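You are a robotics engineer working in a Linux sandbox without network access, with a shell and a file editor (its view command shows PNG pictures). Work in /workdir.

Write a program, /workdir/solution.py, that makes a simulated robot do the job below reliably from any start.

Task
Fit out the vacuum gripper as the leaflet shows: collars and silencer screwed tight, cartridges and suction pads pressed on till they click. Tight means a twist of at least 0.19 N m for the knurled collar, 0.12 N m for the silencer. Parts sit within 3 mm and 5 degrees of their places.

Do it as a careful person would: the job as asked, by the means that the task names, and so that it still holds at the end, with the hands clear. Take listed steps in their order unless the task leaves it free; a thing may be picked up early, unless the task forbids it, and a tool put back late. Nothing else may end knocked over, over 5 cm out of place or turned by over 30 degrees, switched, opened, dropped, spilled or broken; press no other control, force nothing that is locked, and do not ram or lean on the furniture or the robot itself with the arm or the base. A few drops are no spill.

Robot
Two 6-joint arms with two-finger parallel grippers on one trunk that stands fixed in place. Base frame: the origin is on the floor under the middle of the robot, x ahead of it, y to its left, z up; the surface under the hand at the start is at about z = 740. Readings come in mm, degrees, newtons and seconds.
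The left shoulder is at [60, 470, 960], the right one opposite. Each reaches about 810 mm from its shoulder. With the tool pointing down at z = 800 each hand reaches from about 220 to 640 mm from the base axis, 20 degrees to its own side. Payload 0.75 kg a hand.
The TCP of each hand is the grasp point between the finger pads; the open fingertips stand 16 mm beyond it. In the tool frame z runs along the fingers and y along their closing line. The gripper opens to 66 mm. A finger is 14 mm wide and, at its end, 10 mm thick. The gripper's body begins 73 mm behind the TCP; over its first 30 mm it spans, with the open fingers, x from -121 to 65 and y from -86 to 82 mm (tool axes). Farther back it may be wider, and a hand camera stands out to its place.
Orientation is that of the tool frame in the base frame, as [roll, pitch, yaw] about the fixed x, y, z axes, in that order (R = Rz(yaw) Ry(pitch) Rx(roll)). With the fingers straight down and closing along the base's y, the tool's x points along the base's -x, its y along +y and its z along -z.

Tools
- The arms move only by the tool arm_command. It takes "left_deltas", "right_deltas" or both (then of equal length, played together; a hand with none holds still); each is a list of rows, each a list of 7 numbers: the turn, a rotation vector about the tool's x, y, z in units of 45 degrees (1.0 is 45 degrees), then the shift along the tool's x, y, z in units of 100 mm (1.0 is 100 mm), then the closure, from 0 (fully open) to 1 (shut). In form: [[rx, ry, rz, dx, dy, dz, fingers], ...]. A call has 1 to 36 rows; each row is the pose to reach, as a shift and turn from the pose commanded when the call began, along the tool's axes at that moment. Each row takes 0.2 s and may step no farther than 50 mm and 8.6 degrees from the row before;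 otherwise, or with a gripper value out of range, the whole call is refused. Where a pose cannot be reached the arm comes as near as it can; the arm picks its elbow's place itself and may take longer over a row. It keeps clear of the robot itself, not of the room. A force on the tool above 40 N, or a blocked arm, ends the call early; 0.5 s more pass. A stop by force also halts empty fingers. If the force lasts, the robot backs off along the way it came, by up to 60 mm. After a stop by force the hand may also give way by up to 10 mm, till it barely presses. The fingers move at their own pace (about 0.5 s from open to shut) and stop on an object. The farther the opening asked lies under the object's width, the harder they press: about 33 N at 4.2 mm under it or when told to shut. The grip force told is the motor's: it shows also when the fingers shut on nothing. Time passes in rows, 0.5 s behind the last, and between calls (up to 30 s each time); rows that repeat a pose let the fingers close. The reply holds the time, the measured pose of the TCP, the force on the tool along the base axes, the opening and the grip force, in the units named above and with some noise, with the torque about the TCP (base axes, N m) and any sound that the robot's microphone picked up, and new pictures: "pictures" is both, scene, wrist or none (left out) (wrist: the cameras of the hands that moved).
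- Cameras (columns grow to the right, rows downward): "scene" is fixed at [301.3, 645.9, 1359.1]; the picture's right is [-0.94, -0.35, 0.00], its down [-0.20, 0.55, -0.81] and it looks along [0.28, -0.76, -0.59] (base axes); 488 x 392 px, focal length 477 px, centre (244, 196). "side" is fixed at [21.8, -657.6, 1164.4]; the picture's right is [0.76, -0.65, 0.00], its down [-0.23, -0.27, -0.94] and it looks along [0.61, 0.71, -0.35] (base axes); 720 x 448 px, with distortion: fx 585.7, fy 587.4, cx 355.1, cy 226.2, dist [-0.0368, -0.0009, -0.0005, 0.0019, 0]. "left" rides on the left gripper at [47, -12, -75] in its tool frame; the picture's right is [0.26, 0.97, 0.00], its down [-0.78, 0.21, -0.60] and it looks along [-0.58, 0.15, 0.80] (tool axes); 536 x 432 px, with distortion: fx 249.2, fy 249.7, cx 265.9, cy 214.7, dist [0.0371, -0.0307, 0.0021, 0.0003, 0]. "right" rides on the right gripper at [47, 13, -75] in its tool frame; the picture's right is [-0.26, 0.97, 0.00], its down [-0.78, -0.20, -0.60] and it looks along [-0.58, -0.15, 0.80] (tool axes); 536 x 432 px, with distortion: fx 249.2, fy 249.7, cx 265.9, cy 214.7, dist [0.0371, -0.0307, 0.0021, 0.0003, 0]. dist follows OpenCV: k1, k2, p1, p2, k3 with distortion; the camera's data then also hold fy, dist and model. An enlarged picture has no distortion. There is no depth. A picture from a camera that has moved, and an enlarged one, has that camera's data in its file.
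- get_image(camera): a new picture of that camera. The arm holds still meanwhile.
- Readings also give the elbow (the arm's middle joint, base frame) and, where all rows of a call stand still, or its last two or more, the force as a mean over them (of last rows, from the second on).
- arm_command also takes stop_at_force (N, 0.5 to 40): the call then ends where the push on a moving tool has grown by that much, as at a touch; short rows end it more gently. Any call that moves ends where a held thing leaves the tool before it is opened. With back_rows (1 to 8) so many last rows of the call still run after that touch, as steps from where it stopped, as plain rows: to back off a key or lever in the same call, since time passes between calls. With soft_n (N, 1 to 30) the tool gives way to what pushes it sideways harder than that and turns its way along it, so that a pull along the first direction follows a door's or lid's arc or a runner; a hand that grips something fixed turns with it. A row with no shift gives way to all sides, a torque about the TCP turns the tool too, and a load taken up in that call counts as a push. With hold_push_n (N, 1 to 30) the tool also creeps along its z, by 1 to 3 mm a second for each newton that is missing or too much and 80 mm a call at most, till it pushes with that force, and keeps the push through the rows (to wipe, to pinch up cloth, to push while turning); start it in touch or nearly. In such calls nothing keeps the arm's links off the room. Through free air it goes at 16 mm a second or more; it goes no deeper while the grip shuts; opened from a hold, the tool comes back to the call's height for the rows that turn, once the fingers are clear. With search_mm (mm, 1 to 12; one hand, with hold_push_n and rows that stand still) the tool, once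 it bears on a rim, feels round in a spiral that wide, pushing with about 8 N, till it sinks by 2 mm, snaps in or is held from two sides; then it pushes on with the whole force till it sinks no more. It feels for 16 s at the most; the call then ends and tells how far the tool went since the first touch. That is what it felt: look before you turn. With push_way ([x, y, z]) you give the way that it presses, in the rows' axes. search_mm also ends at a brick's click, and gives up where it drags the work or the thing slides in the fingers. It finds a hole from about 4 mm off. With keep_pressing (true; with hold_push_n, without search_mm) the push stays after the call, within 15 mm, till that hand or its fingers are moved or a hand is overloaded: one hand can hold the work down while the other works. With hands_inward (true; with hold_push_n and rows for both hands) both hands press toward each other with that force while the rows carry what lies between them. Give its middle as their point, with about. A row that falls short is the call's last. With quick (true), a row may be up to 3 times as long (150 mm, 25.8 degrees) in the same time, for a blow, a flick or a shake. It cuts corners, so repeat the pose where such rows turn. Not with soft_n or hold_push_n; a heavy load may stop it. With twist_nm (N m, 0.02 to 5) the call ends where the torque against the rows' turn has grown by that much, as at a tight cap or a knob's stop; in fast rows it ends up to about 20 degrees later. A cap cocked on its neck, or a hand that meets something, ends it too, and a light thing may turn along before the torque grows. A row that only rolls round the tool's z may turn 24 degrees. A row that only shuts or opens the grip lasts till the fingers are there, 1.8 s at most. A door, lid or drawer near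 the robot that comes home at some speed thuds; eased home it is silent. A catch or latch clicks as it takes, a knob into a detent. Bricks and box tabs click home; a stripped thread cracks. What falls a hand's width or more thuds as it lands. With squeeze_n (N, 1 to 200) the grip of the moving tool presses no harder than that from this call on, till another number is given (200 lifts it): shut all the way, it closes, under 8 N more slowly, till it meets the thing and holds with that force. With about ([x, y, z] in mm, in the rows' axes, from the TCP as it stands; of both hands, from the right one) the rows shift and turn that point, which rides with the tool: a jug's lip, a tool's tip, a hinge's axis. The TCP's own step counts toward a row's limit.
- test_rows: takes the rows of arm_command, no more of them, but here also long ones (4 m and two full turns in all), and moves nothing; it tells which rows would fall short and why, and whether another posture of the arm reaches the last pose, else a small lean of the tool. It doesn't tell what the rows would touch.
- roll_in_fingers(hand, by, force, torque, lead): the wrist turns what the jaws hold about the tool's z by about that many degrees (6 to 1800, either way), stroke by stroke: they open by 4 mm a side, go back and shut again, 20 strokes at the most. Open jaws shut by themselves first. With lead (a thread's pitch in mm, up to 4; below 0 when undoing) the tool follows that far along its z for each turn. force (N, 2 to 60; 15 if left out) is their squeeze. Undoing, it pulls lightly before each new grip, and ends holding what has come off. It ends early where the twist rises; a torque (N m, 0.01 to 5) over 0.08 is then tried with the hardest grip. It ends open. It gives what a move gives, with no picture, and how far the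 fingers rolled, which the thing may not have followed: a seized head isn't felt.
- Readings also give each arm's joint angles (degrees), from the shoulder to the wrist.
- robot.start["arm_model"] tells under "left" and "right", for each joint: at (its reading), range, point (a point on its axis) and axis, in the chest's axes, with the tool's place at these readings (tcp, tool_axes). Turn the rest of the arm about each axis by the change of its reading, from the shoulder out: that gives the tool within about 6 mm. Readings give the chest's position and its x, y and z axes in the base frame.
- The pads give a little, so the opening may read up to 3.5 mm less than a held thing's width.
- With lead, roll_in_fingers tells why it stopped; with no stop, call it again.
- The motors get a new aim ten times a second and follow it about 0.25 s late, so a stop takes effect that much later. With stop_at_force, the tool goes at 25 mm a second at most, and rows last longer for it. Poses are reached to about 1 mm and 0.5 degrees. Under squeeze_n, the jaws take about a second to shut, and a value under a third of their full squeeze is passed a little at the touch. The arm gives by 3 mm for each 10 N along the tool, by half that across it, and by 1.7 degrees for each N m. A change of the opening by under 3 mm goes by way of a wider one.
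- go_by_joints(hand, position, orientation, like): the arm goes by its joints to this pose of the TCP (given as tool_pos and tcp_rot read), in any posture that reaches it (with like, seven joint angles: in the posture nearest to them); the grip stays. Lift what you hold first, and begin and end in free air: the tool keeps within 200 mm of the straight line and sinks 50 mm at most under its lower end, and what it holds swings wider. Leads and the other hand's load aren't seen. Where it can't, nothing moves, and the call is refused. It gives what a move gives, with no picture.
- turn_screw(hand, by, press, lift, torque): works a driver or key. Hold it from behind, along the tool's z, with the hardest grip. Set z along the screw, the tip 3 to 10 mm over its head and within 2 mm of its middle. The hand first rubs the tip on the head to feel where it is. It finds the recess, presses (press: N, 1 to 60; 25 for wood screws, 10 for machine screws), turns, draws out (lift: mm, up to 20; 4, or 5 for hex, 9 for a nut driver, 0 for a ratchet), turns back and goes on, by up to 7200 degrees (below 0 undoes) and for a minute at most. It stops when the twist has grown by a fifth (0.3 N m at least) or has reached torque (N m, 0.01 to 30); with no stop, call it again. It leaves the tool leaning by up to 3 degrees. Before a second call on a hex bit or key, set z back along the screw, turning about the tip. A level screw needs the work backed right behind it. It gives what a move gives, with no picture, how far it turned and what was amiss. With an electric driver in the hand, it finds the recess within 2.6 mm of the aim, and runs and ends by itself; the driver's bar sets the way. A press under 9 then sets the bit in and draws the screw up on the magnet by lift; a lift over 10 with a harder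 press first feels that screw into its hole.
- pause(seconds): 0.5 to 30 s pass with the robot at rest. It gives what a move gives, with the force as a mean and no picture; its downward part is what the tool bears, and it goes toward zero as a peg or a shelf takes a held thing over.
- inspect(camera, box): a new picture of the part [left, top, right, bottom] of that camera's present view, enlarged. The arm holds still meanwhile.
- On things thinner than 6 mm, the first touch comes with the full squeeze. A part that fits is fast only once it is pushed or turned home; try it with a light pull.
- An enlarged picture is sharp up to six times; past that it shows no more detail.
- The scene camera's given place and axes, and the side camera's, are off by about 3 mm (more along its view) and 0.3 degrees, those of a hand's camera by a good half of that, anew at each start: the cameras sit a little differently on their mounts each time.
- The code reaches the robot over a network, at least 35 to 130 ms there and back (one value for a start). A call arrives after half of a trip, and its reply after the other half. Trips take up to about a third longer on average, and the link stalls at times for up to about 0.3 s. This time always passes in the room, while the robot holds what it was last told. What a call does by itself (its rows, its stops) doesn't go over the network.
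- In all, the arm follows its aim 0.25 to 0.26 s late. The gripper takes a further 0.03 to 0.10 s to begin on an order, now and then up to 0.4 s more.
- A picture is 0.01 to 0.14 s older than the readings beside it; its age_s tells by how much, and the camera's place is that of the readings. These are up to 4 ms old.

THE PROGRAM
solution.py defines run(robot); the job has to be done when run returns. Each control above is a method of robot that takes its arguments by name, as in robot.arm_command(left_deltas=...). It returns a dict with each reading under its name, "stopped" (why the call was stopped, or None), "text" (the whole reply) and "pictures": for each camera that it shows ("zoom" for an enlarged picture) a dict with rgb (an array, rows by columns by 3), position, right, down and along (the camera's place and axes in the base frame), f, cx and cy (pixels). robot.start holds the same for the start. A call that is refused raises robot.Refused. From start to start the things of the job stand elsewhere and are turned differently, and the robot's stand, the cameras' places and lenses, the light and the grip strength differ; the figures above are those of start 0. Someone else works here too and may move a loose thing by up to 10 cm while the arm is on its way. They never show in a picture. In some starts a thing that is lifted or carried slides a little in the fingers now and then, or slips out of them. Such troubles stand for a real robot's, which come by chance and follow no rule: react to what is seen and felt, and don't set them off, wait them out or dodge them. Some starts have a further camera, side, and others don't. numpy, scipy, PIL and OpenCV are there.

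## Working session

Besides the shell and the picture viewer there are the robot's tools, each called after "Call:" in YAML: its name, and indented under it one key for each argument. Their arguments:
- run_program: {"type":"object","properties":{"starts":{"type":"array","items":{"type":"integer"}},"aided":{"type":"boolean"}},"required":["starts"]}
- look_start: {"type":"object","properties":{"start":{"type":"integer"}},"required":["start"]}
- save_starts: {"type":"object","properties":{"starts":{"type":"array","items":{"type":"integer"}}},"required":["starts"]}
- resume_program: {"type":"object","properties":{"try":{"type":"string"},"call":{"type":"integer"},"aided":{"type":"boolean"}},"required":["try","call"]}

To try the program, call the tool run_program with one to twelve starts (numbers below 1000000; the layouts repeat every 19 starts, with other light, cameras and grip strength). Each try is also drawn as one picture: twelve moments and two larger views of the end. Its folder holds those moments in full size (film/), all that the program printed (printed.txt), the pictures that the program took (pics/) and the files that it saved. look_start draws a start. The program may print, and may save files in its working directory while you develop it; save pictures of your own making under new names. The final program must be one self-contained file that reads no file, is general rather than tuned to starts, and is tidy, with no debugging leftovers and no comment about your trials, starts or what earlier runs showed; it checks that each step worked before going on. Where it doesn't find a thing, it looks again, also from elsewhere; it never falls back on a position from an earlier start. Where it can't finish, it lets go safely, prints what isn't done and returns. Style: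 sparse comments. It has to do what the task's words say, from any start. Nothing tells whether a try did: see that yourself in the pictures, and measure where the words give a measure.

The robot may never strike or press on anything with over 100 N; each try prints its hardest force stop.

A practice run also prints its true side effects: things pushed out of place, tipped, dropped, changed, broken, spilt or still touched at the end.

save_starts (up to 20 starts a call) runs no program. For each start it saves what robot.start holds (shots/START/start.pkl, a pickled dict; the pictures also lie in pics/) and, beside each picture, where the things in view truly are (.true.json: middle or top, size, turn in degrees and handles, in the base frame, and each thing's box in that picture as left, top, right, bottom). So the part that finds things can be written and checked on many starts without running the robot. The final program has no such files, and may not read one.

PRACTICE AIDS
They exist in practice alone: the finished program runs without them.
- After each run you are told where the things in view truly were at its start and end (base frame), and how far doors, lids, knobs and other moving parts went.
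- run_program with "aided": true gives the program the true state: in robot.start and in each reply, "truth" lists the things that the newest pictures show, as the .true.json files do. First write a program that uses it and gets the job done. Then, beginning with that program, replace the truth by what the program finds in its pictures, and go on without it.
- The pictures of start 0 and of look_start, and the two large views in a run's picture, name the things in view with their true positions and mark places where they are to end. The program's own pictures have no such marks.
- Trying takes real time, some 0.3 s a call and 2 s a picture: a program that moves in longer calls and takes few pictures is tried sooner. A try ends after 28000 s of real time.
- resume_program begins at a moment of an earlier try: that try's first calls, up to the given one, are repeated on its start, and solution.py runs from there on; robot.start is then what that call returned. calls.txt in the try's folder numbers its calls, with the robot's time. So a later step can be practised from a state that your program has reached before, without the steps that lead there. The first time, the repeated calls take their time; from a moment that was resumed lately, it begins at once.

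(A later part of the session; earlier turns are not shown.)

Call:
run_program:
  starts: [73,74,75,76,77,78,79,80,81,82,83,84]

```text
start 73: the program ran to its end; ended at 1706 s after 1022 calls; force stops 0; side effects: none; picture: runs/034_start73/film.png
truly, at the start (base frame, mm): spacer sleeve middle [582.0, 257.0, 765.0], turned 69.0 degrees; spacer sleeve middle [560.0, 201.0, 765.0], turned 69.0 degrees; spacer sleeve middle [529.0, 277.0, 765.0], turned 69.0 degrees; spacer sleeve middle [508.0, 221.0, 765.0], turned 69.0 degrees; knurled collar middle [477.0, 297.0, 760.0], turned 69.0 degrees; large suction pad middle [526.0, -101.0, 772.0], turned 62.0 degrees; knurled collar middle [455.0, 241.0, 760.0], turned 69.0 degrees; large suction pad middle [427.0, -130.0, 772.0], turned 62.0 degrees; knurled collar middle [425.0, 318.0, 760.0], turned 69.0 degrees; small suction pad middle [492.0, -165.0, 772.0], turned 62.0 degrees; knurled collar middle [403.0, 262.0, 760.0], turned 69.0 degrees; small suction pad middle [460.0, -66.0, 772.0], turned 62.0 degrees; silencer middle [584.0, -172.0, 784.0], turned 62.0 degrees; ejector cartridge middle [606.0, -129.0, 771.0], turned 62.0 degrees; filter cartridge middle [561.0, -214.0, 768.0], turned 62.0 degrees; pad board middle [513.0, -134.0, 753.0], turned -118.0 degrees
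truly, at the end (base frame, mm): spacer sleeve middle [410.0, 158.0, 815.0], turned 48.0 degrees; spacer sleeve middle [410.0, -18.0, 815.0], turned 103.0 degrees; spacer sleeve middle [510.0, 158.0, 815.0], turned 56.0 degrees; spacer sleeve middle [510.0, -18.0, 815.0], turned 64.0 degrees; knurled collar middle [410.0, -18.0, 832.0], turned 27.0 degrees; large suction pad middle [410.0, 158.0, 858.0], turned 129.0 degrees; knurled collar middle [510.0, -18.0, 832.0], turned 55.0 degrees; large suction pad middle [510.0, 158.0, 858.0], turned 154.0 degrees; knurled collar middle [410.0, 158.0, 832.0], turned 36.0 degrees; small suction pad middle [510.0, -18.0, 858.0], turned 73.0 degrees; knurled collar middle [510.0, 158.0, 832.0], turned 41.0 degrees; small suction pad middle [410.0, -18.0, 858.0], turned 29.0 degrees; silencer middle [460.0, 70.0, 822.0], turned 90.0 degrees; ejector cartridge middle [460.0, 114.0, 809.0], turned 82.0 degrees; filter cartridge middle [460.0, 26.0, 806.0], turned 87.0 degrees; brown mailer right front ear middle [357.0, -725.0, 741.0], turned to -0.0 degrees (shut 90.0, open 0.0)
truly, parts that move: brown mailer right front ear turns from 90 (shut) to 0 (open) degrees: -0 at the start, -0 to -0 on the way, -0 at the end
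all parts are fitted

start 74: the program ran to its end; ended at 2064 s after 1187 calls; force stops 0; side effects: none; picture: runs/034_start74/film.png
truly, at the start (base frame, mm): spacer sleeve middle [570.0, 211.0, 765.0], turned 81.0 degrees; spacer sleeve middle [561.0, 152.0, 765.0], turned 81.0 degrees; spacer sleeve middle [515.0, 220.0, 765.0], turned 81.0 degrees; spacer sleeve middle [506.0, 161.0, 765.0], turned 81.0 degrees; knurled collar middle [459.0, 229.0, 760.0], turned 81.0 degrees; large suction pad middle [597.0, -129.0, 772.0], turned 100.0 degrees; knurled collar middle [450.0, 169.0, 760.0], turned 81.0 degrees; large suction pad middle [536.0, -213.0, 772.0], turned 100.0 degrees; knurled collar middle [404.0, 237.0, 760.0], turned 81.0 degrees; small suction pad middle [609.0, -200.0, 772.0], turned 100.0 degrees; knurled collar middle [395.0, 178.0, 760.0], turned 81.0 degrees; small suction pad middle [524.0, -142.0, 772.0], turned 100.0 degrees; silencer middle [685.0, -150.0, 784.0], turned 100.0 degrees; ejector cartridge middle [677.0, -103.0, 771.0], turned 100.0 degrees; filter cartridge middle [694.0, -198.0, 768.0], turned 100.0 degrees; brown mailer front wall middle [406.0, -670.0, 741.0], turned to 0.0 degrees (shut 90.0, open 0.0)
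truly, at the end (base frame, mm): spacer sleeve middle [460.0, 108.0, 815.0], turned 68.0 degrees; spacer sleeve middle [460.0, -68.0, 815.0], turned 76.0 degrees; spacer sleeve middle [560.0, 108.0, 815.0], turned 79.0 degrees; spacer sleeve middle [560.0, -68.0, 815.0], turned 135.0 degrees; knurled collar middle [560.0, 108.0, 832.0], turned 48.0 degrees; large suction pad middle [460.0, 108.0, 858.0], turned 122.0 degrees; knurled collar middle [460.0, -68.0, 832.0], turned 32.0 degrees; large suction pad middle [560.0, 108.0, 858.0], turned 104.0 degrees; knurled collar middle [560.0, -68.0, 832.0], turned -136.0 degrees; small suction pad middle [560.0, -68.0, 858.0], turned 114.0 degrees; knurled collar middle [460.0, 108.0, 832.0], turned 47.0 degrees; small suction pad middle [460.0, -68.0, 860.0], turned 134.0 degrees; silencer middle [510.0, 20.0, 822.0], turned -11.0 degrees; ejector cartridge middle [510.0, 64.0, 809.0], turned 98.0 degrees; filter cartridge middle [510.0, -24.0, 806.0], turned 122.0 degrees; brown mailer front wall middle [406.0, -670.0, 741.0], turned to 0.0 degrees (shut 90.0, open 0.0)
truly, parts that move: brown mailer front wall turns from 90 (shut) to 0 (open) degrees: 0 at the start, 0 to 0 on the way, 0 at the end
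hitch: the silencer is not seen in its place
hitch: the sleeve is not where it was
hitch: stopped in row 2 (right hand): the held thing left the tool; the commanded pose is now the measured one
all parts are fitted

start 75: the program ran to its end; ended at 1825 s after 1053 calls; force stops 0; side effects: none; picture: runs/034_start75/film.png
truly, at the start (base frame, mm): spacer sleeve middle [596.0, 297.0, 765.0], turned 120.0 degrees; spacer sleeve middle [626.0, 245.0, 765.0], turned 120.0 degrees; spacer sleeve middle [548.0, 270.0, 765.0], turned 120.0 degrees; spacer sleeve middle [577.0, 218.0, 765.0], turned 120.0 degrees; knurled collar middle [499.0, 242.0, 760.0], turned 120.0 degrees; large suction pad middle [520.0, -205.0, 772.0], turned 76.0 degrees; knurled collar middle [528.0, 190.0, 760.0], turned 120.0 degrees; large suction pad middle [430.0, -257.0, 772.0], turned 76.0 degrees; knurled collar middle [450.0, 215.0, 760.0], turned 120.0 degrees; small suction pad middle [502.0, -275.0, 772.0], turned 76.0 degrees; knurled collar middle [480.0, 162.0, 760.0], turned 120.0 degrees; small suction pad middle [448.0, -187.0, 772.0], turned 76.0 degrees; silencer middle [592.0, -261.0, 784.0], turned 76.0 degrees; ejector cartridge middle [604.0, -214.0, 771.0], turned 76.0 degrees; filter cartridge middle [581.0, -307.0, 768.0], turned 76.0 degrees; pad board middle [515.0, -241.0, 753.0], turned -104.0 degrees
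truly, at the end (base frame, mm): spacer sleeve middle [559.0, -68.0, 815.0], turned 102.0 degrees; spacer sleeve middle [460.0, -68.0, 815.0], turned 82.0 degrees; spacer sleeve middle [460.0, 108.0, 815.0], turned 126.0 degrees; spacer sleeve middle [560.0, 108.0, 815.0], turned 110.0 degrees; knurled collar middle [560.0, 108.0, 832.0], turned 104.0 degrees; large suction pad middle [460.0, 108.0, 858.0], turned 151.0 degrees; knurled collar middle [460.0, -68.0, 832.0], turned 94.0 degrees; large suction pad middle [560.0, 108.0, 858.0], turned 178.0 degrees; knurled collar middle [460.0, 108.0, 832.0], turned 103.0 degrees; small suction pad middle [560.0, -68.0, 858.0], turned 83.0 degrees; knurled collar middle [560.0, -68.0, 832.0], turned 107.0 degrees; small suction pad middle [460.0, -68.0, 858.0], turned 85.0 degrees; silencer middle [510.0, 20.0, 822.0], turned -143.0 degrees; ejector cartridge middle [510.0, 63.0, 809.0], turned 150.0 degrees; filter cartridge middle [510.0, -24.0, 806.0], turned 102.0 degrees; brown mailer front wall middle [405.0, -670.0, 741.0], turned to 0.0 degrees (shut 90.0, open 0.0)
truly, parts that move: brown mailer front wall turns from 90 (shut) to 0 (open) degrees: 0 at the start, 0 to 0 on the way, 0 at the end
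all parts are fitted

start 76: the program ran to its end; ended at 1858 s after 1083 calls; force stops 0; side effects: none; picture: runs/034_start76/film.png
truly, at the start (base frame, mm): spacer sleeve middle [653.0, 229.0, 765.0], turned 86.0 degrees; spacer sleeve middle [649.0, 170.0, 765.0], turned 86.0 degrees; spacer sleeve middle [598.0, 233.0, 765.0], turned 86.0 degrees; spacer sleeve middle [593.0, 173.0, 765.0], turned 86.0 degrees; knurled collar middle [542.0, 237.0, 760.0], turned 86.0 degrees; large suction pad middle [536.0, -201.0, 772.0], turned 79.0 degrees; knurled collar middle [538.0, 177.0, 760.0], turned 86.0 degrees; large suction pad middle [450.0, -257.0, 772.0], turned 79.0 degrees; knurled collar middle [486.0, 241.0, 760.0], turned 86.0 degrees; small suction pad middle [522.0, -271.0, 772.0], turned 79.0 degrees; knurled collar middle [482.0, 181.0, 760.0], turned 86.0 degrees; small suction pad middle [464.0, -186.0, 772.0], turned 79.0 degrees; silencer middle [612.0, -252.0, 784.0], turned 79.0 degrees; ejector cartridge middle [621.0, -205.0, 771.0], turned 79.0 degrees; filter cartridge middle [602.0, -299.0, 768.0], turned 79.0 degrees; pad board middle [533.0, -237.0, 753.0], turned -101.0 degrees
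truly, at the end (base frame, mm): spacer sleeve middle [560.0, -68.0, 815.0], turned 51.0 degrees; spacer sleeve middle [460.0, -68.0, 815.0], turned 74.0 degrees; spacer sleeve middle [560.0, 108.0, 815.0], turned 74.0 degrees; spacer sleeve middle [460.0, 108.0, 815.0], turned 99.0 degrees; knurled collar middle [560.0, -68.0, 832.0], turned 3.0 degrees; large suction pad middle [460.0, 108.0, 858.0], turned 155.0 degrees; knurled collar middle [460.0, -68.0, 832.0], turned 60.0 degrees; large suction pad middle [560.0, 108.0, 858.0], turned 162.0 degrees; knurled collar middle [460.0, 108.0, 832.0], turned 63.0 degrees; small suction pad middle [460.0, -68.0, 858.0], turned 101.0 degrees; knurled collar middle [560.0, 108.0, 832.0], turned 67.0 degrees; small suction pad middle [560.0, -68.0, 858.0], turned 82.0 degrees; silencer middle [510.0, 20.0, 822.0], turned 95.0 degrees; ejector cartridge middle [510.0, 64.0, 809.0], turned 104.0 degrees; filter cartridge middle [510.0, -24.0, 806.0], turned 106.0 degrees; brown mailer front wall middle [406.0, -670.0, 741.0], turned to 0.0 degrees (shut 90.0, open 0.0)
truly, parts that move: brown mailer front wall turns from 90 (shut) to 0 (open) degrees: 0 at the start, 0 to 0 on the way, 0 at the end
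all parts are fitted

start 77: the program ran to its end; ended at 1535 s after 943 calls; force stops 0; side effects: none; picture: runs/034_start77/film.png
truly, at the start (base frame, mm): spacer sleeve middle [592.0, 151.0, 765.0], turned 58.0 degrees; spacer sleeve middle [560.0, 100.0, 765.0], turned 58.0 degrees; spacer sleeve middle [544.0, 180.0, 765.0], turned 58.0 degrees; spacer sleeve middle [512.0, 129.0, 765.0], turned 58.0 degrees; knurled collar middle [497.0, 210.0, 760.0], turned 58.0 degrees; large suction pad middle [494.0, -101.0, 772.0], turned 100.0 degrees; knurled collar middle [465.0, 159.0, 760.0], turned 58.0 degrees; large suction pad middle [434.0, -185.0, 772.0], turned 100.0 degrees; knurled collar middle [449.0, 240.0, 760.0], turned 58.0 degrees; small suction pad middle [507.0, -172.0, 772.0], turned 100.0 degrees; knurled collar middle [417.0, 189.0, 760.0], turned 58.0 degrees; small suction pad middle [421.0, -114.0, 772.0], turned 100.0 degrees; silencer middle [583.0, -122.0, 784.0], turned 100.0 degrees; ejector cartridge middle [575.0, -75.0, 771.0], turned 100.0 degrees; filter cartridge middle [591.0, -169.0, 768.0], turned 100.0 degrees; pad board middle [504.0, -136.0, 753.0], turned -80.0 degrees
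truly, at the end (base frame, mm): spacer sleeve middle [460.0, -68.0, 815.0], turned 42.0 degrees; spacer sleeve middle [360.0, -68.0, 815.0], turned 35.0 degrees; spacer sleeve middle [460.0, 108.0, 815.0], turned 47.0 degrees; spacer sleeve middle [360.0, 108.0, 815.0], turned -27.0 degrees; knurled collar middle [360.0, 108.0, 832.0], turned 17.0 degrees; large suction pad middle [360.0, 109.0, 858.0], turned 83.0 degrees; knurled collar middle [460.0, -68.0, 832.0], turned 47.0 degrees; large suction pad middle [460.0, 108.0, 858.0], turned 146.0 degrees; knurled collar middle [460.0, 108.0, 832.0], turned -23.0 degrees; small suction pad middle [460.0, -68.0, 858.0], turned 111.0 degrees; knurled collar middle [360.0, -68.0, 832.0], turned -16.0 degrees; small suction pad middle [360.0, -68.0, 858.0], turned 68.0 degrees; silencer middle [410.0, 20.0, 822.0], turned -29.0 degrees; ejector cartridge middle [410.0, 64.0, 809.0], turned 139.0 degrees; filter cartridge middle [410.0, -24.0, 807.0], turned 122.0 degrees; brown mailer front wall middle [305.0, -670.0, 741.0], turned to 0.0 degrees (shut 90.0, open 0.0)
truly, parts that move: brown mailer front wall turns from 90 (shut) to 0 (open) degrees: 0 at the start, 0 to 0 on the way, 0 at the end
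all parts are fitted

start 78: the program ran to its end; ended at 1790 s after 1063 calls; force stops 0; side effects: none; picture: runs/034_start78/film.png
truly, at the start (base frame, mm): spacer sleeve middle [633.0, 230.0, 765.0], turned 69.0 degrees; spacer sleeve middle [612.0, 174.0, 765.0], turned 69.0 degrees; spacer sleeve middle [581.0, 250.0, 765.0], turned 69.0 degrees; spacer sleeve middle [560.0, 194.0, 765.0], turned 69.0 degrees; knurled collar middle [529.0, 270.0, 760.0], turned 69.0 degrees; large suction pad middle [567.0, -156.0, 772.0], turned 101.0 degrees; knurled collar middle [507.0, 214.0, 760.0], turned 69.0 degrees; large suction pad middle [508.0, -241.0, 772.0], turned 101.0 degrees; knurled collar middle [476.0, 290.0, 760.0], turned 69.0 degrees; small suction pad middle [581.0, -226.0, 772.0], turned 101.0 degrees; knurled collar middle [455.0, 234.0, 760.0], turned 69.0 degrees; small suction pad middle [494.0, -170.0, 772.0], turned 101.0 degrees; silencer middle [656.0, -174.0, 784.0], turned 101.0 degrees; ejector cartridge middle [647.0, -127.0, 771.0], turned 101.0 degrees; filter cartridge middle [666.0, -221.0, 768.0], turned 101.0 degrees; brown mailer front wall middle [405.0, -670.0, 741.0], turned to 0.0 degrees (shut 90.0, open 0.0)
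truly, at the end (base frame, mm): spacer sleeve middle [559.0, -68.0, 815.0], turned 14.0 degrees; spacer sleeve middle [460.0, -68.0, 815.0], turned 52.0 degrees; spacer sleeve middle [460.0, 108.0, 815.0], turned 54.0 degrees; spacer sleeve middle [560.0, 108.0, 815.0], turned 52.0 degrees; knurled collar middle [560.0, -68.0, 832.0], turned -40.0 degrees; large suction pad middle [460.0, 108.0, 858.0], turned 160.0 degrees; knurled collar middle [460.0, -68.0, 832.0], turned 6.0 degrees; large suction pad middle [561.0, 108.0, 858.0], turned -171.0 degrees; knurled collar middle [460.0, 108.0, 832.0], turned 38.0 degrees; small suction pad middle [560.0, -68.0, 858.0], turned 115.0 degrees; knurled collar middle [560.0, 108.0, 832.0], turned 53.0 degrees; small suction pad middle [460.0, -68.0, 858.0], turned 112.0 degrees; silencer middle [510.0, 20.0, 822.0], turned 110.0 degrees; ejector cartridge middle [510.0, 64.0, 809.0], turned 126.0 degrees; filter cartridge middle [510.0, -24.0, 806.0], turned 125.0 degrees; brown mailer front wall middle [405.0, -670.0, 741.0], turned to 0.0 degrees (shut 90.0, open 0.0)
truly, parts that move: brown mailer front wall turns from 90 (shut) to 0 (open) degrees: 0 at the start, 0 to 0 on the way, 0 at the end
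all parts are fitted

start 79: the program ran to its end; ended at 1899 s after 1094 calls; force stops 0; side effects: none; picture: runs/034_start79/film.png
truly, at the start (base frame, mm): spacer sleeve middle [584.0, 284.0, 765.0], turned 89.0 degrees; spacer sleeve middle [583.0, 224.0, 765.0], turned 89.0 degrees; spacer sleeve middle [528.0, 284.0, 765.0], turned 89.0 degrees; spacer sleeve middle [527.0, 224.0, 765.0], turned 89.0 degrees; knurled collar middle [472.0, 285.0, 760.0], turned 89.0 degrees; large suction pad middle [607.0, -165.0, 772.0], turned 59.0 degrees; knurled collar middle [471.0, 225.0, 760.0], turned 89.0 degrees; large suction pad middle [506.0, -189.0, 772.0], turned 59.0 degrees; knurled collar middle [416.0, 285.0, 760.0], turned 89.0 degrees; small suction pad middle [569.0, -227.0, 772.0], turned 59.0 degrees; knurled collar middle [415.0, 225.0, 760.0], turned 89.0 degrees; small suction pad middle [543.0, -127.0, 772.0], turned 59.0 degrees; silencer middle [660.0, -240.0, 784.0], turned 59.0 degrees; ejector cartridge middle [685.0, -199.0, 771.0], turned 59.0 degrees; filter cartridge middle [635.0, -281.0, 768.0], turned 59.0 degrees; brown mailer front wall middle [405.0, -670.0, 741.0], turned to 0.0 degrees (shut 90.0, open 0.0)
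truly, at the end (base frame, mm): spacer sleeve middle [561.0, 108.0, 815.0], turned 79.0 degrees; spacer sleeve middle [460.0, -68.0, 815.0], turned 67.0 degrees; spacer sleeve middle [560.0, -68.0, 815.0], turned 1.0 degrees; spacer sleeve middle [461.0, 108.0, 815.0], turned 69.0 degrees; knurled collar middle [560.0, -68.0, 832.0], turned -7.0 degrees; large suction pad middle [460.0, 108.0, 858.0], turned 71.0 degrees; knurled collar middle [460.0, -68.0, 832.0], turned 29.0 degrees; large suction pad middle [560.0, 108.0, 858.0], turned 157.0 degrees; knurled collar middle [460.0, 108.0, 832.0], turned 44.0 degrees; small suction pad middle [560.0, -68.0, 858.0], turned 72.0 degrees; knurled collar middle [560.0, 108.0, 832.0], turned 63.0 degrees; small suction pad middle [460.0, -68.0, 858.0], turned 53.0 degrees; silencer middle [510.0, 20.0, 822.0], turned 88.0 degrees; ejector cartridge middle [510.0, 64.0, 809.0], turned 95.0 degrees; filter cartridge middle [510.0, -24.0, 806.0], turned 82.0 degrees; brown mailer front wall middle [405.0, -670.0, 741.0], turned to 0.0 degrees (shut 90.0, open 0.0)
truly, parts that move: brown mailer front wall turns from 90 (shut) to 0 (open) degrees: 0 at the start, 0 to 0 on the way, 0 at the end
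all parts are fitted

start 80: the program ran to its end; ended at 1671 s after 962 calls; force stops 0; side effects: none; picture: runs/034_start80/film.png
truly, at the start (base frame, mm): spacer sleeve middle [460.0, 162.0, 765.0], turned 94.0 degrees; spacer sleeve middle [465.0, 103.0, 765.0], turned 94.0 degrees; spacer sleeve middle [405.0, 159.0, 765.0], turned 94.0 degrees; spacer sleeve middle [409.0, 99.0, 765.0], turned 94.0 degrees; knurled collar middle [349.0, 155.0, 760.0], turned 94.0 degrees; large suction pad middle [435.0, -283.0, 772.0], turned 80.0 degrees; knurled collar middle [353.0, 95.0, 760.0], turned 94.0 degrees; large suction pad middle [350.0, -341.0, 772.0], turned 80.0 degrees; knurled collar middle [293.0, 151.0, 760.0], turned 94.0 degrees; small suction pad middle [422.0, -354.0, 772.0], turned 80.0 degrees; knurled collar middle [297.0, 91.0, 760.0], turned 94.0 degrees; small suction pad middle [362.0, -270.0, 772.0], turned 80.0 degrees; silencer middle [511.0, -333.0, 784.0], turned 80.0 degrees; ejector cartridge middle [520.0, -286.0, 771.0], turned 80.0 degrees; filter cartridge middle [503.0, -380.0, 768.0], turned 80.0 degrees; sleeve board middle [379.0, 127.0, 750.0], turned -86.0 degrees
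truly, at the end (base frame, mm): spacer sleeve middle [460.0, -169.0, 815.0], turned 16.0 degrees; spacer sleeve middle [360.0, -167.0, 815.0], turned 102.0 degrees; spacer sleeve middle [360.0, 8.0, 815.0], turned 78.0 degrees; spacer sleeve middle [460.0, 8.0, 815.0], turned 94.0 degrees; knurled collar middle [360.0, -168.0, 832.0], turned 79.0 degrees; large suction pad middle [461.0, 8.0, 858.0], turned 104.0 degrees; knurled collar middle [460.0, -168.0, 832.0], turned 49.0 degrees; large suction pad middle [360.0, 8.0, 858.0], turned 115.0 degrees; knurled collar middle [360.0, 8.0, 832.0], turned 81.0 degrees; small suction pad middle [360.0, -168.0, 858.0], turned 109.0 degrees; knurled collar middle [460.0, 8.0, 832.0], turned 97.0 degrees; small suction pad middle [460.0, -168.0, 858.0], turned 83.0 degrees; silencer middle [410.0, -80.0, 822.0], turned 112.0 degrees; ejector cartridge middle [410.0, -35.0, 809.0], turned 110.0 degrees; filter cartridge middle [410.0, -124.0, 806.0], turned 130.0 degrees; brown mailer left front ear middle [307.0, -665.0, 741.0], turned to -0.0 degrees (shut 90.0, open 0.0)
truly, parts that move: brown mailer left front ear turns from 90 (shut) to 0 (open) degrees: -0 at the start, -0 to -0 on the way, -0 at the end
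hitch: the sleeve is not where it was
all parts are fitted

start 81: the program ran to its end; ended at 1845 s after 1089 calls; force stops 0; side effects: none; picture: runs/034_start81/film.png
truly, at the start (base frame, mm): spacer sleeve middle [576.0, 223.0, 765.0], turned 88.0 degrees; spacer sleeve middle [574.0, 163.0, 765.0], turned 88.0 degrees; spacer sleeve middle [520.0, 225.0, 765.0], turned 88.0 degrees; spacer sleeve middle [518.0, 165.0, 765.0], turned 88.0 degrees; knurled collar middle [464.0, 227.0, 760.0], turned 88.0 degrees; large suction pad middle [585.0, -208.0, 772.0], turned 88.0 degrees; knurled collar middle [462.0, 167.0, 760.0], turned 88.0 degrees; large suction pad middle [508.0, -277.0, 772.0], turned 88.0 degrees; knurled collar middle [408.0, 228.0, 760.0], turned 88.0 degrees; small suction pad middle [582.0, -280.0, 772.0], turned 88.0 degrees; knurled collar middle [406.0, 169.0, 760.0], turned 88.0 degrees; small suction pad middle [511.0, -205.0, 772.0], turned 88.0 degrees; silencer middle [668.0, -247.0, 784.0], turned 88.0 degrees; ejector cartridge middle [670.0, -199.0, 771.0], turned 88.0 degrees; filter cartridge middle [666.0, -295.0, 768.0], turned 88.0 degrees; brown mailer front wall middle [406.0, -670.0, 741.0], turned to 0.0 degrees (shut 90.0, open 0.0)
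truly, at the end (base frame, mm): spacer sleeve middle [560.0, -68.0, 815.0], turned 74.0 degrees; spacer sleeve middle [460.0, -68.0, 815.0], turned 63.0 degrees; spacer sleeve middle [560.0, 108.0, 815.0], turned 78.0 degrees; spacer sleeve middle [460.0, 108.0, 815.0], turned 140.0 degrees; knurled collar middle [560.0, -68.0, 832.0], turned -8.0 degrees; large suction pad middle [460.0, 108.0, 858.0], turned 152.0 degrees; knurled collar middle [460.0, -68.0, 832.0], turned 92.0 degrees; large suction pad middle [560.0, 108.0, 858.0], turned 177.0 degrees; knurled collar middle [460.0, 108.0, 832.0], turned 59.0 degrees; small suction pad middle [460.0, -68.0, 858.0], turned 114.0 degrees; knurled collar middle [560.0, 108.0, 832.0], turned 82.0 degrees; small suction pad middle [561.0, -68.0, 858.0], turned 97.0 degrees; silencer middle [510.0, 20.0, 822.0], turned 112.0 degrees; ejector cartridge middle [510.0, 64.0, 809.0], turned 130.0 degrees; filter cartridge middle [510.0, -24.0, 806.0], turned 118.0 degrees; brown mailer front wall middle [406.0, -670.0, 741.0], turned to 0.0 degrees (shut 90.0, open 0.0)
truly, parts that move: brown mailer front wall turns from 90 (shut) to 0 (open) degrees: 0 at the start, 0 to 0 on the way, 0 at the end
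all parts are fitted

start 82: the program ran to its end; ended at 1920 s after 1132 calls; force stops 0; side effects: none; picture: runs/034_start82/film.png
truly, at the start (base frame, mm): spacer sleeve middle [661.0, 219.0, 765.0], turned 73.0 degrees; spacer sleeve middle [644.0, 162.0, 765.0], turned 73.0 degrees; spacer sleeve middle [608.0, 235.0, 765.0], turned 73.0 degrees; spacer sleeve middle [590.0, 178.0, 765.0], turned 73.0 degrees; knurled collar middle [554.0, 251.0, 760.0], turned 73.0 degrees; large suction pad middle [506.0, -214.0, 772.0], turned 75.0 degrees; knurled collar middle [537.0, 194.0, 760.0], turned 73.0 degrees; large suction pad middle [416.0, -264.0, 772.0], turned 75.0 degrees; knurled collar middle [500.0, 267.0, 760.0], turned 73.0 degrees; small suction pad middle [487.0, -283.0, 772.0], turned 75.0 degrees; knurled collar middle [483.0, 210.0, 760.0], turned 73.0 degrees; small suction pad middle [435.0, -194.0, 772.0], turned 75.0 degrees; silencer middle [578.0, -271.0, 784.0], turned 75.0 degrees; ejector cartridge middle [590.0, -225.0, 771.0], turned 75.0 degrees; filter cartridge middle [565.0, -317.0, 768.0], turned 75.0 degrees; pad board middle [500.0, -250.0, 753.0], turned -105.0 degrees
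truly, at the end (base frame, mm): spacer sleeve middle [560.0, -67.0, 815.0], turned 20.0 degrees; spacer sleeve middle [460.0, -68.0, 815.0], turned 53.0 degrees; spacer sleeve middle [560.0, 108.0, 815.0], turned 59.0 degrees; spacer sleeve middle [460.0, 108.0, 815.0], turned 72.0 degrees; knurled collar middle [560.0, -68.0, 832.0], turned 177.0 degrees; large suction pad middle [460.0, 108.0, 858.0], turned 134.0 degrees; knurled collar middle [460.0, -68.0, 832.0], turned 48.0 degrees; large suction pad middle [560.0, 108.0, 858.0], turned 177.0 degrees; knurled collar middle [460.0, 108.0, 832.0], turned 44.0 degrees; small suction pad middle [460.0, -68.0, 858.0], turned 97.0 degrees; knurled collar middle [560.0, 108.0, 832.0], turned 48.0 degrees; small suction pad middle [560.0, -68.0, 858.0], turned 76.0 degrees; silencer middle [510.0, 20.0, 822.0], turned 91.0 degrees; ejector cartridge middle [510.0, 63.0, 809.0], turned 132.0 degrees; filter cartridge middle [510.0, -24.0, 806.0], turned 103.0 degrees; brown mailer front wall middle [405.0, -670.0, 741.0], turned to 0.0 degrees (shut 90.0, open 0.0)
truly, parts that move: brown mailer front wall turns from 90 (shut) to 0 (open) degrees: 0 at the start, 0 to 0 on the way, 0 at the end
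all parts are fitted

start 83: the program ran to its end; ended at 1466 s after 845 calls; force stops 0; side effects: none; picture: runs/034_start83/film.png
truly, at the start (base frame, mm): spacer sleeve middle [515.0, 130.0, 765.0], turned 61.0 degrees; spacer sleeve middle [486.0, 77.0, 765.0], turned 61.0 degrees; spacer sleeve middle [466.0, 157.0, 765.0], turned 61.0 degrees; spacer sleeve middle [437.0, 105.0, 765.0], turned 61.0 degrees; knurled collar middle [417.0, 184.0, 760.0], turned 61.0 degrees; large suction pad middle [429.0, -185.0, 772.0], turned 107.0 degrees; knurled collar middle [388.0, 132.0, 760.0], turned 61.0 degrees; large suction pad middle [379.0, -276.0, 772.0], turned 107.0 degrees; knurled collar middle [368.0, 211.0, 760.0], turned 61.0 degrees; small suction pad middle [450.0, -254.0, 772.0], turned 107.0 degrees; knurled collar middle [339.0, 159.0, 760.0], turned 61.0 degrees; small suction pad middle [358.0, -207.0, 772.0], turned 107.0 degrees; silencer middle [519.0, -195.0, 784.0], turned 107.0 degrees; ejector cartridge middle [505.0, -149.0, 771.0], turned 107.0 degrees; filter cartridge middle [533.0, -241.0, 768.0], turned 107.0 degrees; sleeve board middle [427.0, 144.0, 750.0], turned -119.0 degrees
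truly, at the end (base frame, mm): spacer sleeve middle [310.0, 58.0, 815.0], turned 38.0 degrees; spacer sleeve middle [310.0, -118.0, 815.0], turned 94.0 degrees; spacer sleeve middle [410.0, 58.0, 815.0], turned 51.0 degrees; spacer sleeve middle [410.0, -118.0, 815.0], turned -157.0 degrees; knurled collar middle [410.0, -118.0, 832.0], turned -20.0 degrees; large suction pad middle [410.0, 58.0, 858.0], turned 117.0 degrees; knurled collar middle [310.0, -118.0, 832.0], turned 23.0 degrees; large suction pad middle [310.0, 58.0, 858.0], turned 141.0 degrees; knurled collar middle [310.0, 58.0, 832.0], turned 45.0 degrees; small suction pad middle [410.0, -118.0, 858.0], turned 124.0 degrees; knurled collar middle [410.0, 58.0, 832.0], turned 33.0 degrees; small suction pad middle [310.0, -118.0, 858.0], turned 160.0 degrees; silencer middle [360.0, -30.0, 822.0], turned 133.0 degrees; ejector cartridge middle [360.0, 15.0, 810.0], turned 130.0 degrees; filter cartridge middle [360.0, -74.0, 806.0], turned 143.0 degrees; brown mailer front wall middle [255.0, -720.0, 741.0], turned to 0.0 degrees (shut 90.0, open 0.0)
truly, parts that move: brown mailer front wall turns from 90 (shut) to 0 (open) degrees: 0 at the start, 0 to 0 on the way, 0 at the end
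all parts are fitted

start 84: the program ran to its end; ended at 1967 s after 1102 calls; force stops 0; side effects: none; picture: runs/034_start84/film.png
truly, at the start (base frame, mm): spacer sleeve middle [635.0, 248.0, 765.0], turned 76.0 degrees; spacer sleeve middle [620.0, 190.0, 765.0], turned 76.0 degrees; spacer sleeve middle [580.0, 262.0, 765.0], turned 76.0 degrees; spacer sleeve middle [566.0, 204.0, 765.0], turned 76.0 degrees; knurled collar middle [526.0, 275.0, 760.0], turned 76.0 degrees; large suction pad middle [477.0, -196.0, 772.0], turned 116.0 degrees; knurled collar middle [511.0, 217.0, 760.0], turned 76.0 degrees; large suction pad middle [442.0, -293.0, 772.0], turned 116.0 degrees; knurled collar middle [472.0, 289.0, 760.0], turned 76.0 degrees; small suction pad middle [509.0, -261.0, 772.0], turned 116.0 degrees; knurled collar middle [457.0, 231.0, 760.0], turned 76.0 degrees; small suction pad middle [411.0, -228.0, 772.0], turned 116.0 degrees; silencer middle [569.0, -192.0, 784.0], turned 116.0 degrees; ejector cartridge middle [548.0, -148.0, 771.0], turned 116.0 degrees; filter cartridge middle [590.0, -235.0, 768.0], turned 116.0 degrees; pad board middle [497.0, -226.0, 753.0], turned -64.0 degrees
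truly, at the end (base frame, mm): spacer sleeve middle [560.0, 108.0, 815.0], turned 62.0 degrees; spacer sleeve middle [460.0, -68.0, 815.0], turned 58.0 degrees; spacer sleeve middle [460.0, 108.0, 815.0], turned 71.0 degrees; spacer sleeve middle [560.0, -68.0, 815.0], turned 62.0 degrees; knurled collar middle [560.0, 108.0, 832.0], turned 36.0 degrees; large suction pad middle [460.0, 108.0, 858.0], turned -171.0 degrees; knurled collar middle [460.0, -68.0, 832.0], turned 13.0 degrees; large suction pad middle [560.0, 108.0, 858.0], turned -129.0 degrees; knurled collar middle [560.0, -68.0, 832.0], turned -12.0 degrees; small suction pad middle [560.0, -69.0, 859.0], turned 130.0 degrees; knurled collar middle [460.0, 108.0, 832.0], turned 58.0 degrees; small suction pad middle [460.0, -68.0, 858.0], turned 126.0 degrees; silencer middle [510.0, 20.0, 822.0], turned 121.0 degrees; ejector cartridge middle [510.0, 64.0, 809.0], turned 174.0 degrees; filter cartridge middle [510.0, -24.0, 806.0], turned 138.0 degrees; brown mailer front wall middle [405.0, -670.0, 741.0], turned to 0.0 degrees (shut 90.0, open 0.0)
truly, parts that move: brown mailer front wall turns from 90 (shut) to 0 (open) degrees: 0 at the start, 0 to 0 on the way, 0 at the end
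hitch: the sleeve is not where it was
hitch: stopped in row 2 (left hand): the held thing left the tool; the commanded pose is now the measured one
all parts are fitted
```

```bash
cd /workdir; sed -n 95,150p src/c_model.py; ls runs/034_start74; cat runs/034_start74/printed.txt; tail -150 runs/034_start74/calls.txt | cut -c1-220
```

```text
    rest: float
    home: float
    high: float = None
    clicks: bool = False
    pitch: float = 0.0
    turn_at: float = 0.0
    light: float = 0.0
    twist: float = 0.0
    tight: float = 0.0
    hue: float = None
    painted: float = 99.0
    ends_alike: bool = False
    topples: float = 0.0
    slope: float = 0.0

    @property
    def depth(self):
        return self.mouth - self.rest

    @property
    def turns(self):
        return (self.rest - self.home) / self.pitch

    @property
    def upside_down(self):
        return frame(rot((np.pi, 0, 0)), UP * self.height)

    @property
    def lying(self):
        return frame(rot((0, np.pi / 2, 0)), (-self.height / 2, 0, self.width / 2))

    @property
    def propped(self):
        """A pad's pose on the rim of its foot and on its first ridge."""
        level = np.cos(self.slope * DEG)
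        return frame(rot((0, (90 - self.slope) * DEG, 0)), (-level * self.height / 2, 0, level * PAD_FOOT))


PARTS = {
    "silencer": Part(20, 52, 24, 0, -3, -8, high=35, pitch=1.6, turn_at=41, light=13, twist=0.17, tight=0.135,
                     hue=BRASS, painted=14),
    "ejector": Part(20.6, 42, 24, 0, -16, -16, high=33, clicks=True, hue=RED),
    "filter": Part(20.6, 36, 22, 0, -16, -16, high=28, clicks=True, hue=YELLOW),
    "sleeve": Part(19, 22, 6, 48, 0, 0, high=13, hue=BLUE, ends_alike=True, topples=12),
    "collar": Part(25, 12, 2, 48, 31, 22, pitch=1.5, turn_at=3, light=9, twist=0.28, tight=0.21, hue=BRASS,
                   ends_alike=True, topples=28),
    "large pad": Part(42, 36, 15, 48, 36, 36, clicks=True, slope=34),
    "small pad": Part(30, 36, 15, 48, 36, 36, clicks=True, hue=ORANGE),
}


@lru_cache(maxsize=None)
def innards(kind):
    """Points all through a part, and the shape of that portion of it which lacks its hue."""
    cones, plain = SHAPES[kind].cones, Shape()
    plain.cones = cones[cones[:, 5] > PARTS[kind].painted]
calls.txt
film
film.png
pics
printed.txt
solution.py
hitch: the silencer is not seen in its place
hitch: the sleeve is not where it was
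hitch: stopped in row 2 (right hand): the held thing left the tool; the commanded pose is now the measured one
all parts are fitted
1038 1879.4 s arm_command
1039 1880.4 s arm_command
1040 1881.4 s arm_command
1041 1882.3 s arm_command
1042 1886.3 s arm_command
1043 1887.0 s arm_command
1044 1888.7 s arm_command
1045 1889.5 s arm_command
1046 1890.7 s arm_command
1047 1891.6 s arm_command
1048 1892.6 s arm_command
1049 1893.6 s arm_command
1050 1894.5 s arm_command
1051 1895.5 s arm_command
1052 1896.5 s arm_command
1053 1897.5 s arm_command
1054 1898.5 s arm_command
1055 1899.4 s arm_command
1056 1900.4 s arm_command
1057 1901.4 s arm_command
1058 1902.5 s arm_command
1059 1903.7 s arm_command
1060 1904.7 s arm_command
1061 1905.7 s arm_command
1062 1907.6 s arm_command
1063 1908.4 s arm_command
1064 1913.3 s arm_command
1065 1914.0 s arm_command
1066 1915.5 s arm_command
1067 1916.3 s arm_command
1068 1917.4 s arm_command
1069 1918.3 s arm_command
1070 1919.3 s arm_command
1071 1920.3 s arm_command
1072 1921.3 s arm_command
1073 1922.7 s arm_command
1074 1923.7 s arm_command
1075 1924.7 s arm_command
1076 1925.7 s arm_command
1077 1926.6 s arm_command
1078 1929.6 s arm_command
1079 1930.4 s arm_command
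1080 1931.8 s arm_command
1081 1932.6 s arm_command
1082 1933.7 s arm_command
1083 1934.8 s arm_command
1084 1935.8 s arm_command
1085 1936.7 s arm_command
1086 1937.9 s arm_command
1087 1938.9 s arm_command
1088 1939.9 s arm_command
1089 1940.8 s arm_command
1090 1941.8 s arm_command
1091 1942.8 s arm_command
1092 1943.8 s arm_command
1093 1944.7 s arm_command
1094 1946.1 s arm_command
1095 1947.9 s arm_command
1096 1948.7 s arm_command
1097 1950.9 s arm_command
1098 1951.7 s arm_command
1099 1953.5 s arm_command
1100 1954.3 s arm_command
1101 1955.5 s arm_command
1102 1956.5 s arm_command
1103 1958.1 s arm_command
1104 1959.0 s arm_command
1105 1960.0 s arm_command
1106 1961.0 s arm_command
1107 1962.0 s arm_command
1108 1962.9 s arm_command
1109 1963.9 s arm_command
1110 1964.9 s arm_command
1111 1966.5 s arm_command
1112 1967.3 s arm_command
1113 1972.6 s arm_command
1114 1973.4 s arm_command
1115 1975.6 s arm_command
1116 1976.3 s arm_command
1117 1977.5 s arm_command
1118 1978.5 s arm_command
1119 1979.4 s arm_command
1120 1980.5 s arm_command
1121 1981.5 s arm_command
1122 1982.4 s arm_command
1123 1983.4 s arm_command
1124 1984.4 s arm_command
1125 1985.9 s arm_command
1126 1986.9 s arm_command
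1127 1987.8 s arm_command
1128 1988.8 s arm_command
1129 1992.7 s arm_command
1130 1993.5 s arm_command
1131 1995.2 s arm_command
1132 1996.0 s arm_command
1133 1997.3 s arm_command
1134 1998.3 s arm_command
1135 1999.2 s arm_command
1136 2000.2 s arm_command
1137 2001.2 s arm_command
1138 2002.1 s arm_command
1139 2003.1 s arm_command
1140 2004.2 s arm_command
1141 2005.0 s arm_command
1142 2009.6 s arm_command
1143 2010.6 s arm_command
1144 2011.6 s arm_command
1145 2012.5 s arm_command
1146 2013.5 s arm_command
1147 2014.5 s arm_command
1148 2015.5 s arm_command
1149 2016.4 s arm_command
1150 2017.4 s arm_command
1151 2018.4 s arm_command
1152 2019.8 s arm_command
1153 2022.2 s arm_command
1154 2023.0 s arm_command
1155 2025.7 s arm_command
1156 2026.5 s arm_command
1157 2028.1 s arm_command
1158 2028.9 s arm_command
1159 2030.0 s arm_command
1160 2031.0 s arm_command
1161 2031.9 s arm_command
1162 2032.9 s arm_command
1163 2033.9 s arm_command
1164 2034.8 s arm_command
1165 2035.8 s arm_command
1166 2036.8 s arm_command
1167 2037.8 s arm_command
1168 2038.7 s arm_command
1169 2039.7 s arm_command
1170 2040.9 s arm_command
1171 2042.3 s arm_command
1172 2043.3 s arm_command
1173 2044.3 s arm_command
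1174 2045.3 s arm_command
1175 2046.2 s arm_command
1176 2047.2 s arm_command
1177 2048.2 s arm_command
1178 2049.2 s arm_command
1179 2051.2 s arm_command
1180 2051.9 s arm_command
1181 2053.8 s arm_command
1182 2054.6 s arm_command
1183 2055.6 s arm_command
1184 2056.5 s arm_command
1185 2057.5 s arm_command
1186 2058.4 s arm_command
1187 2064.0 s arm_command
```

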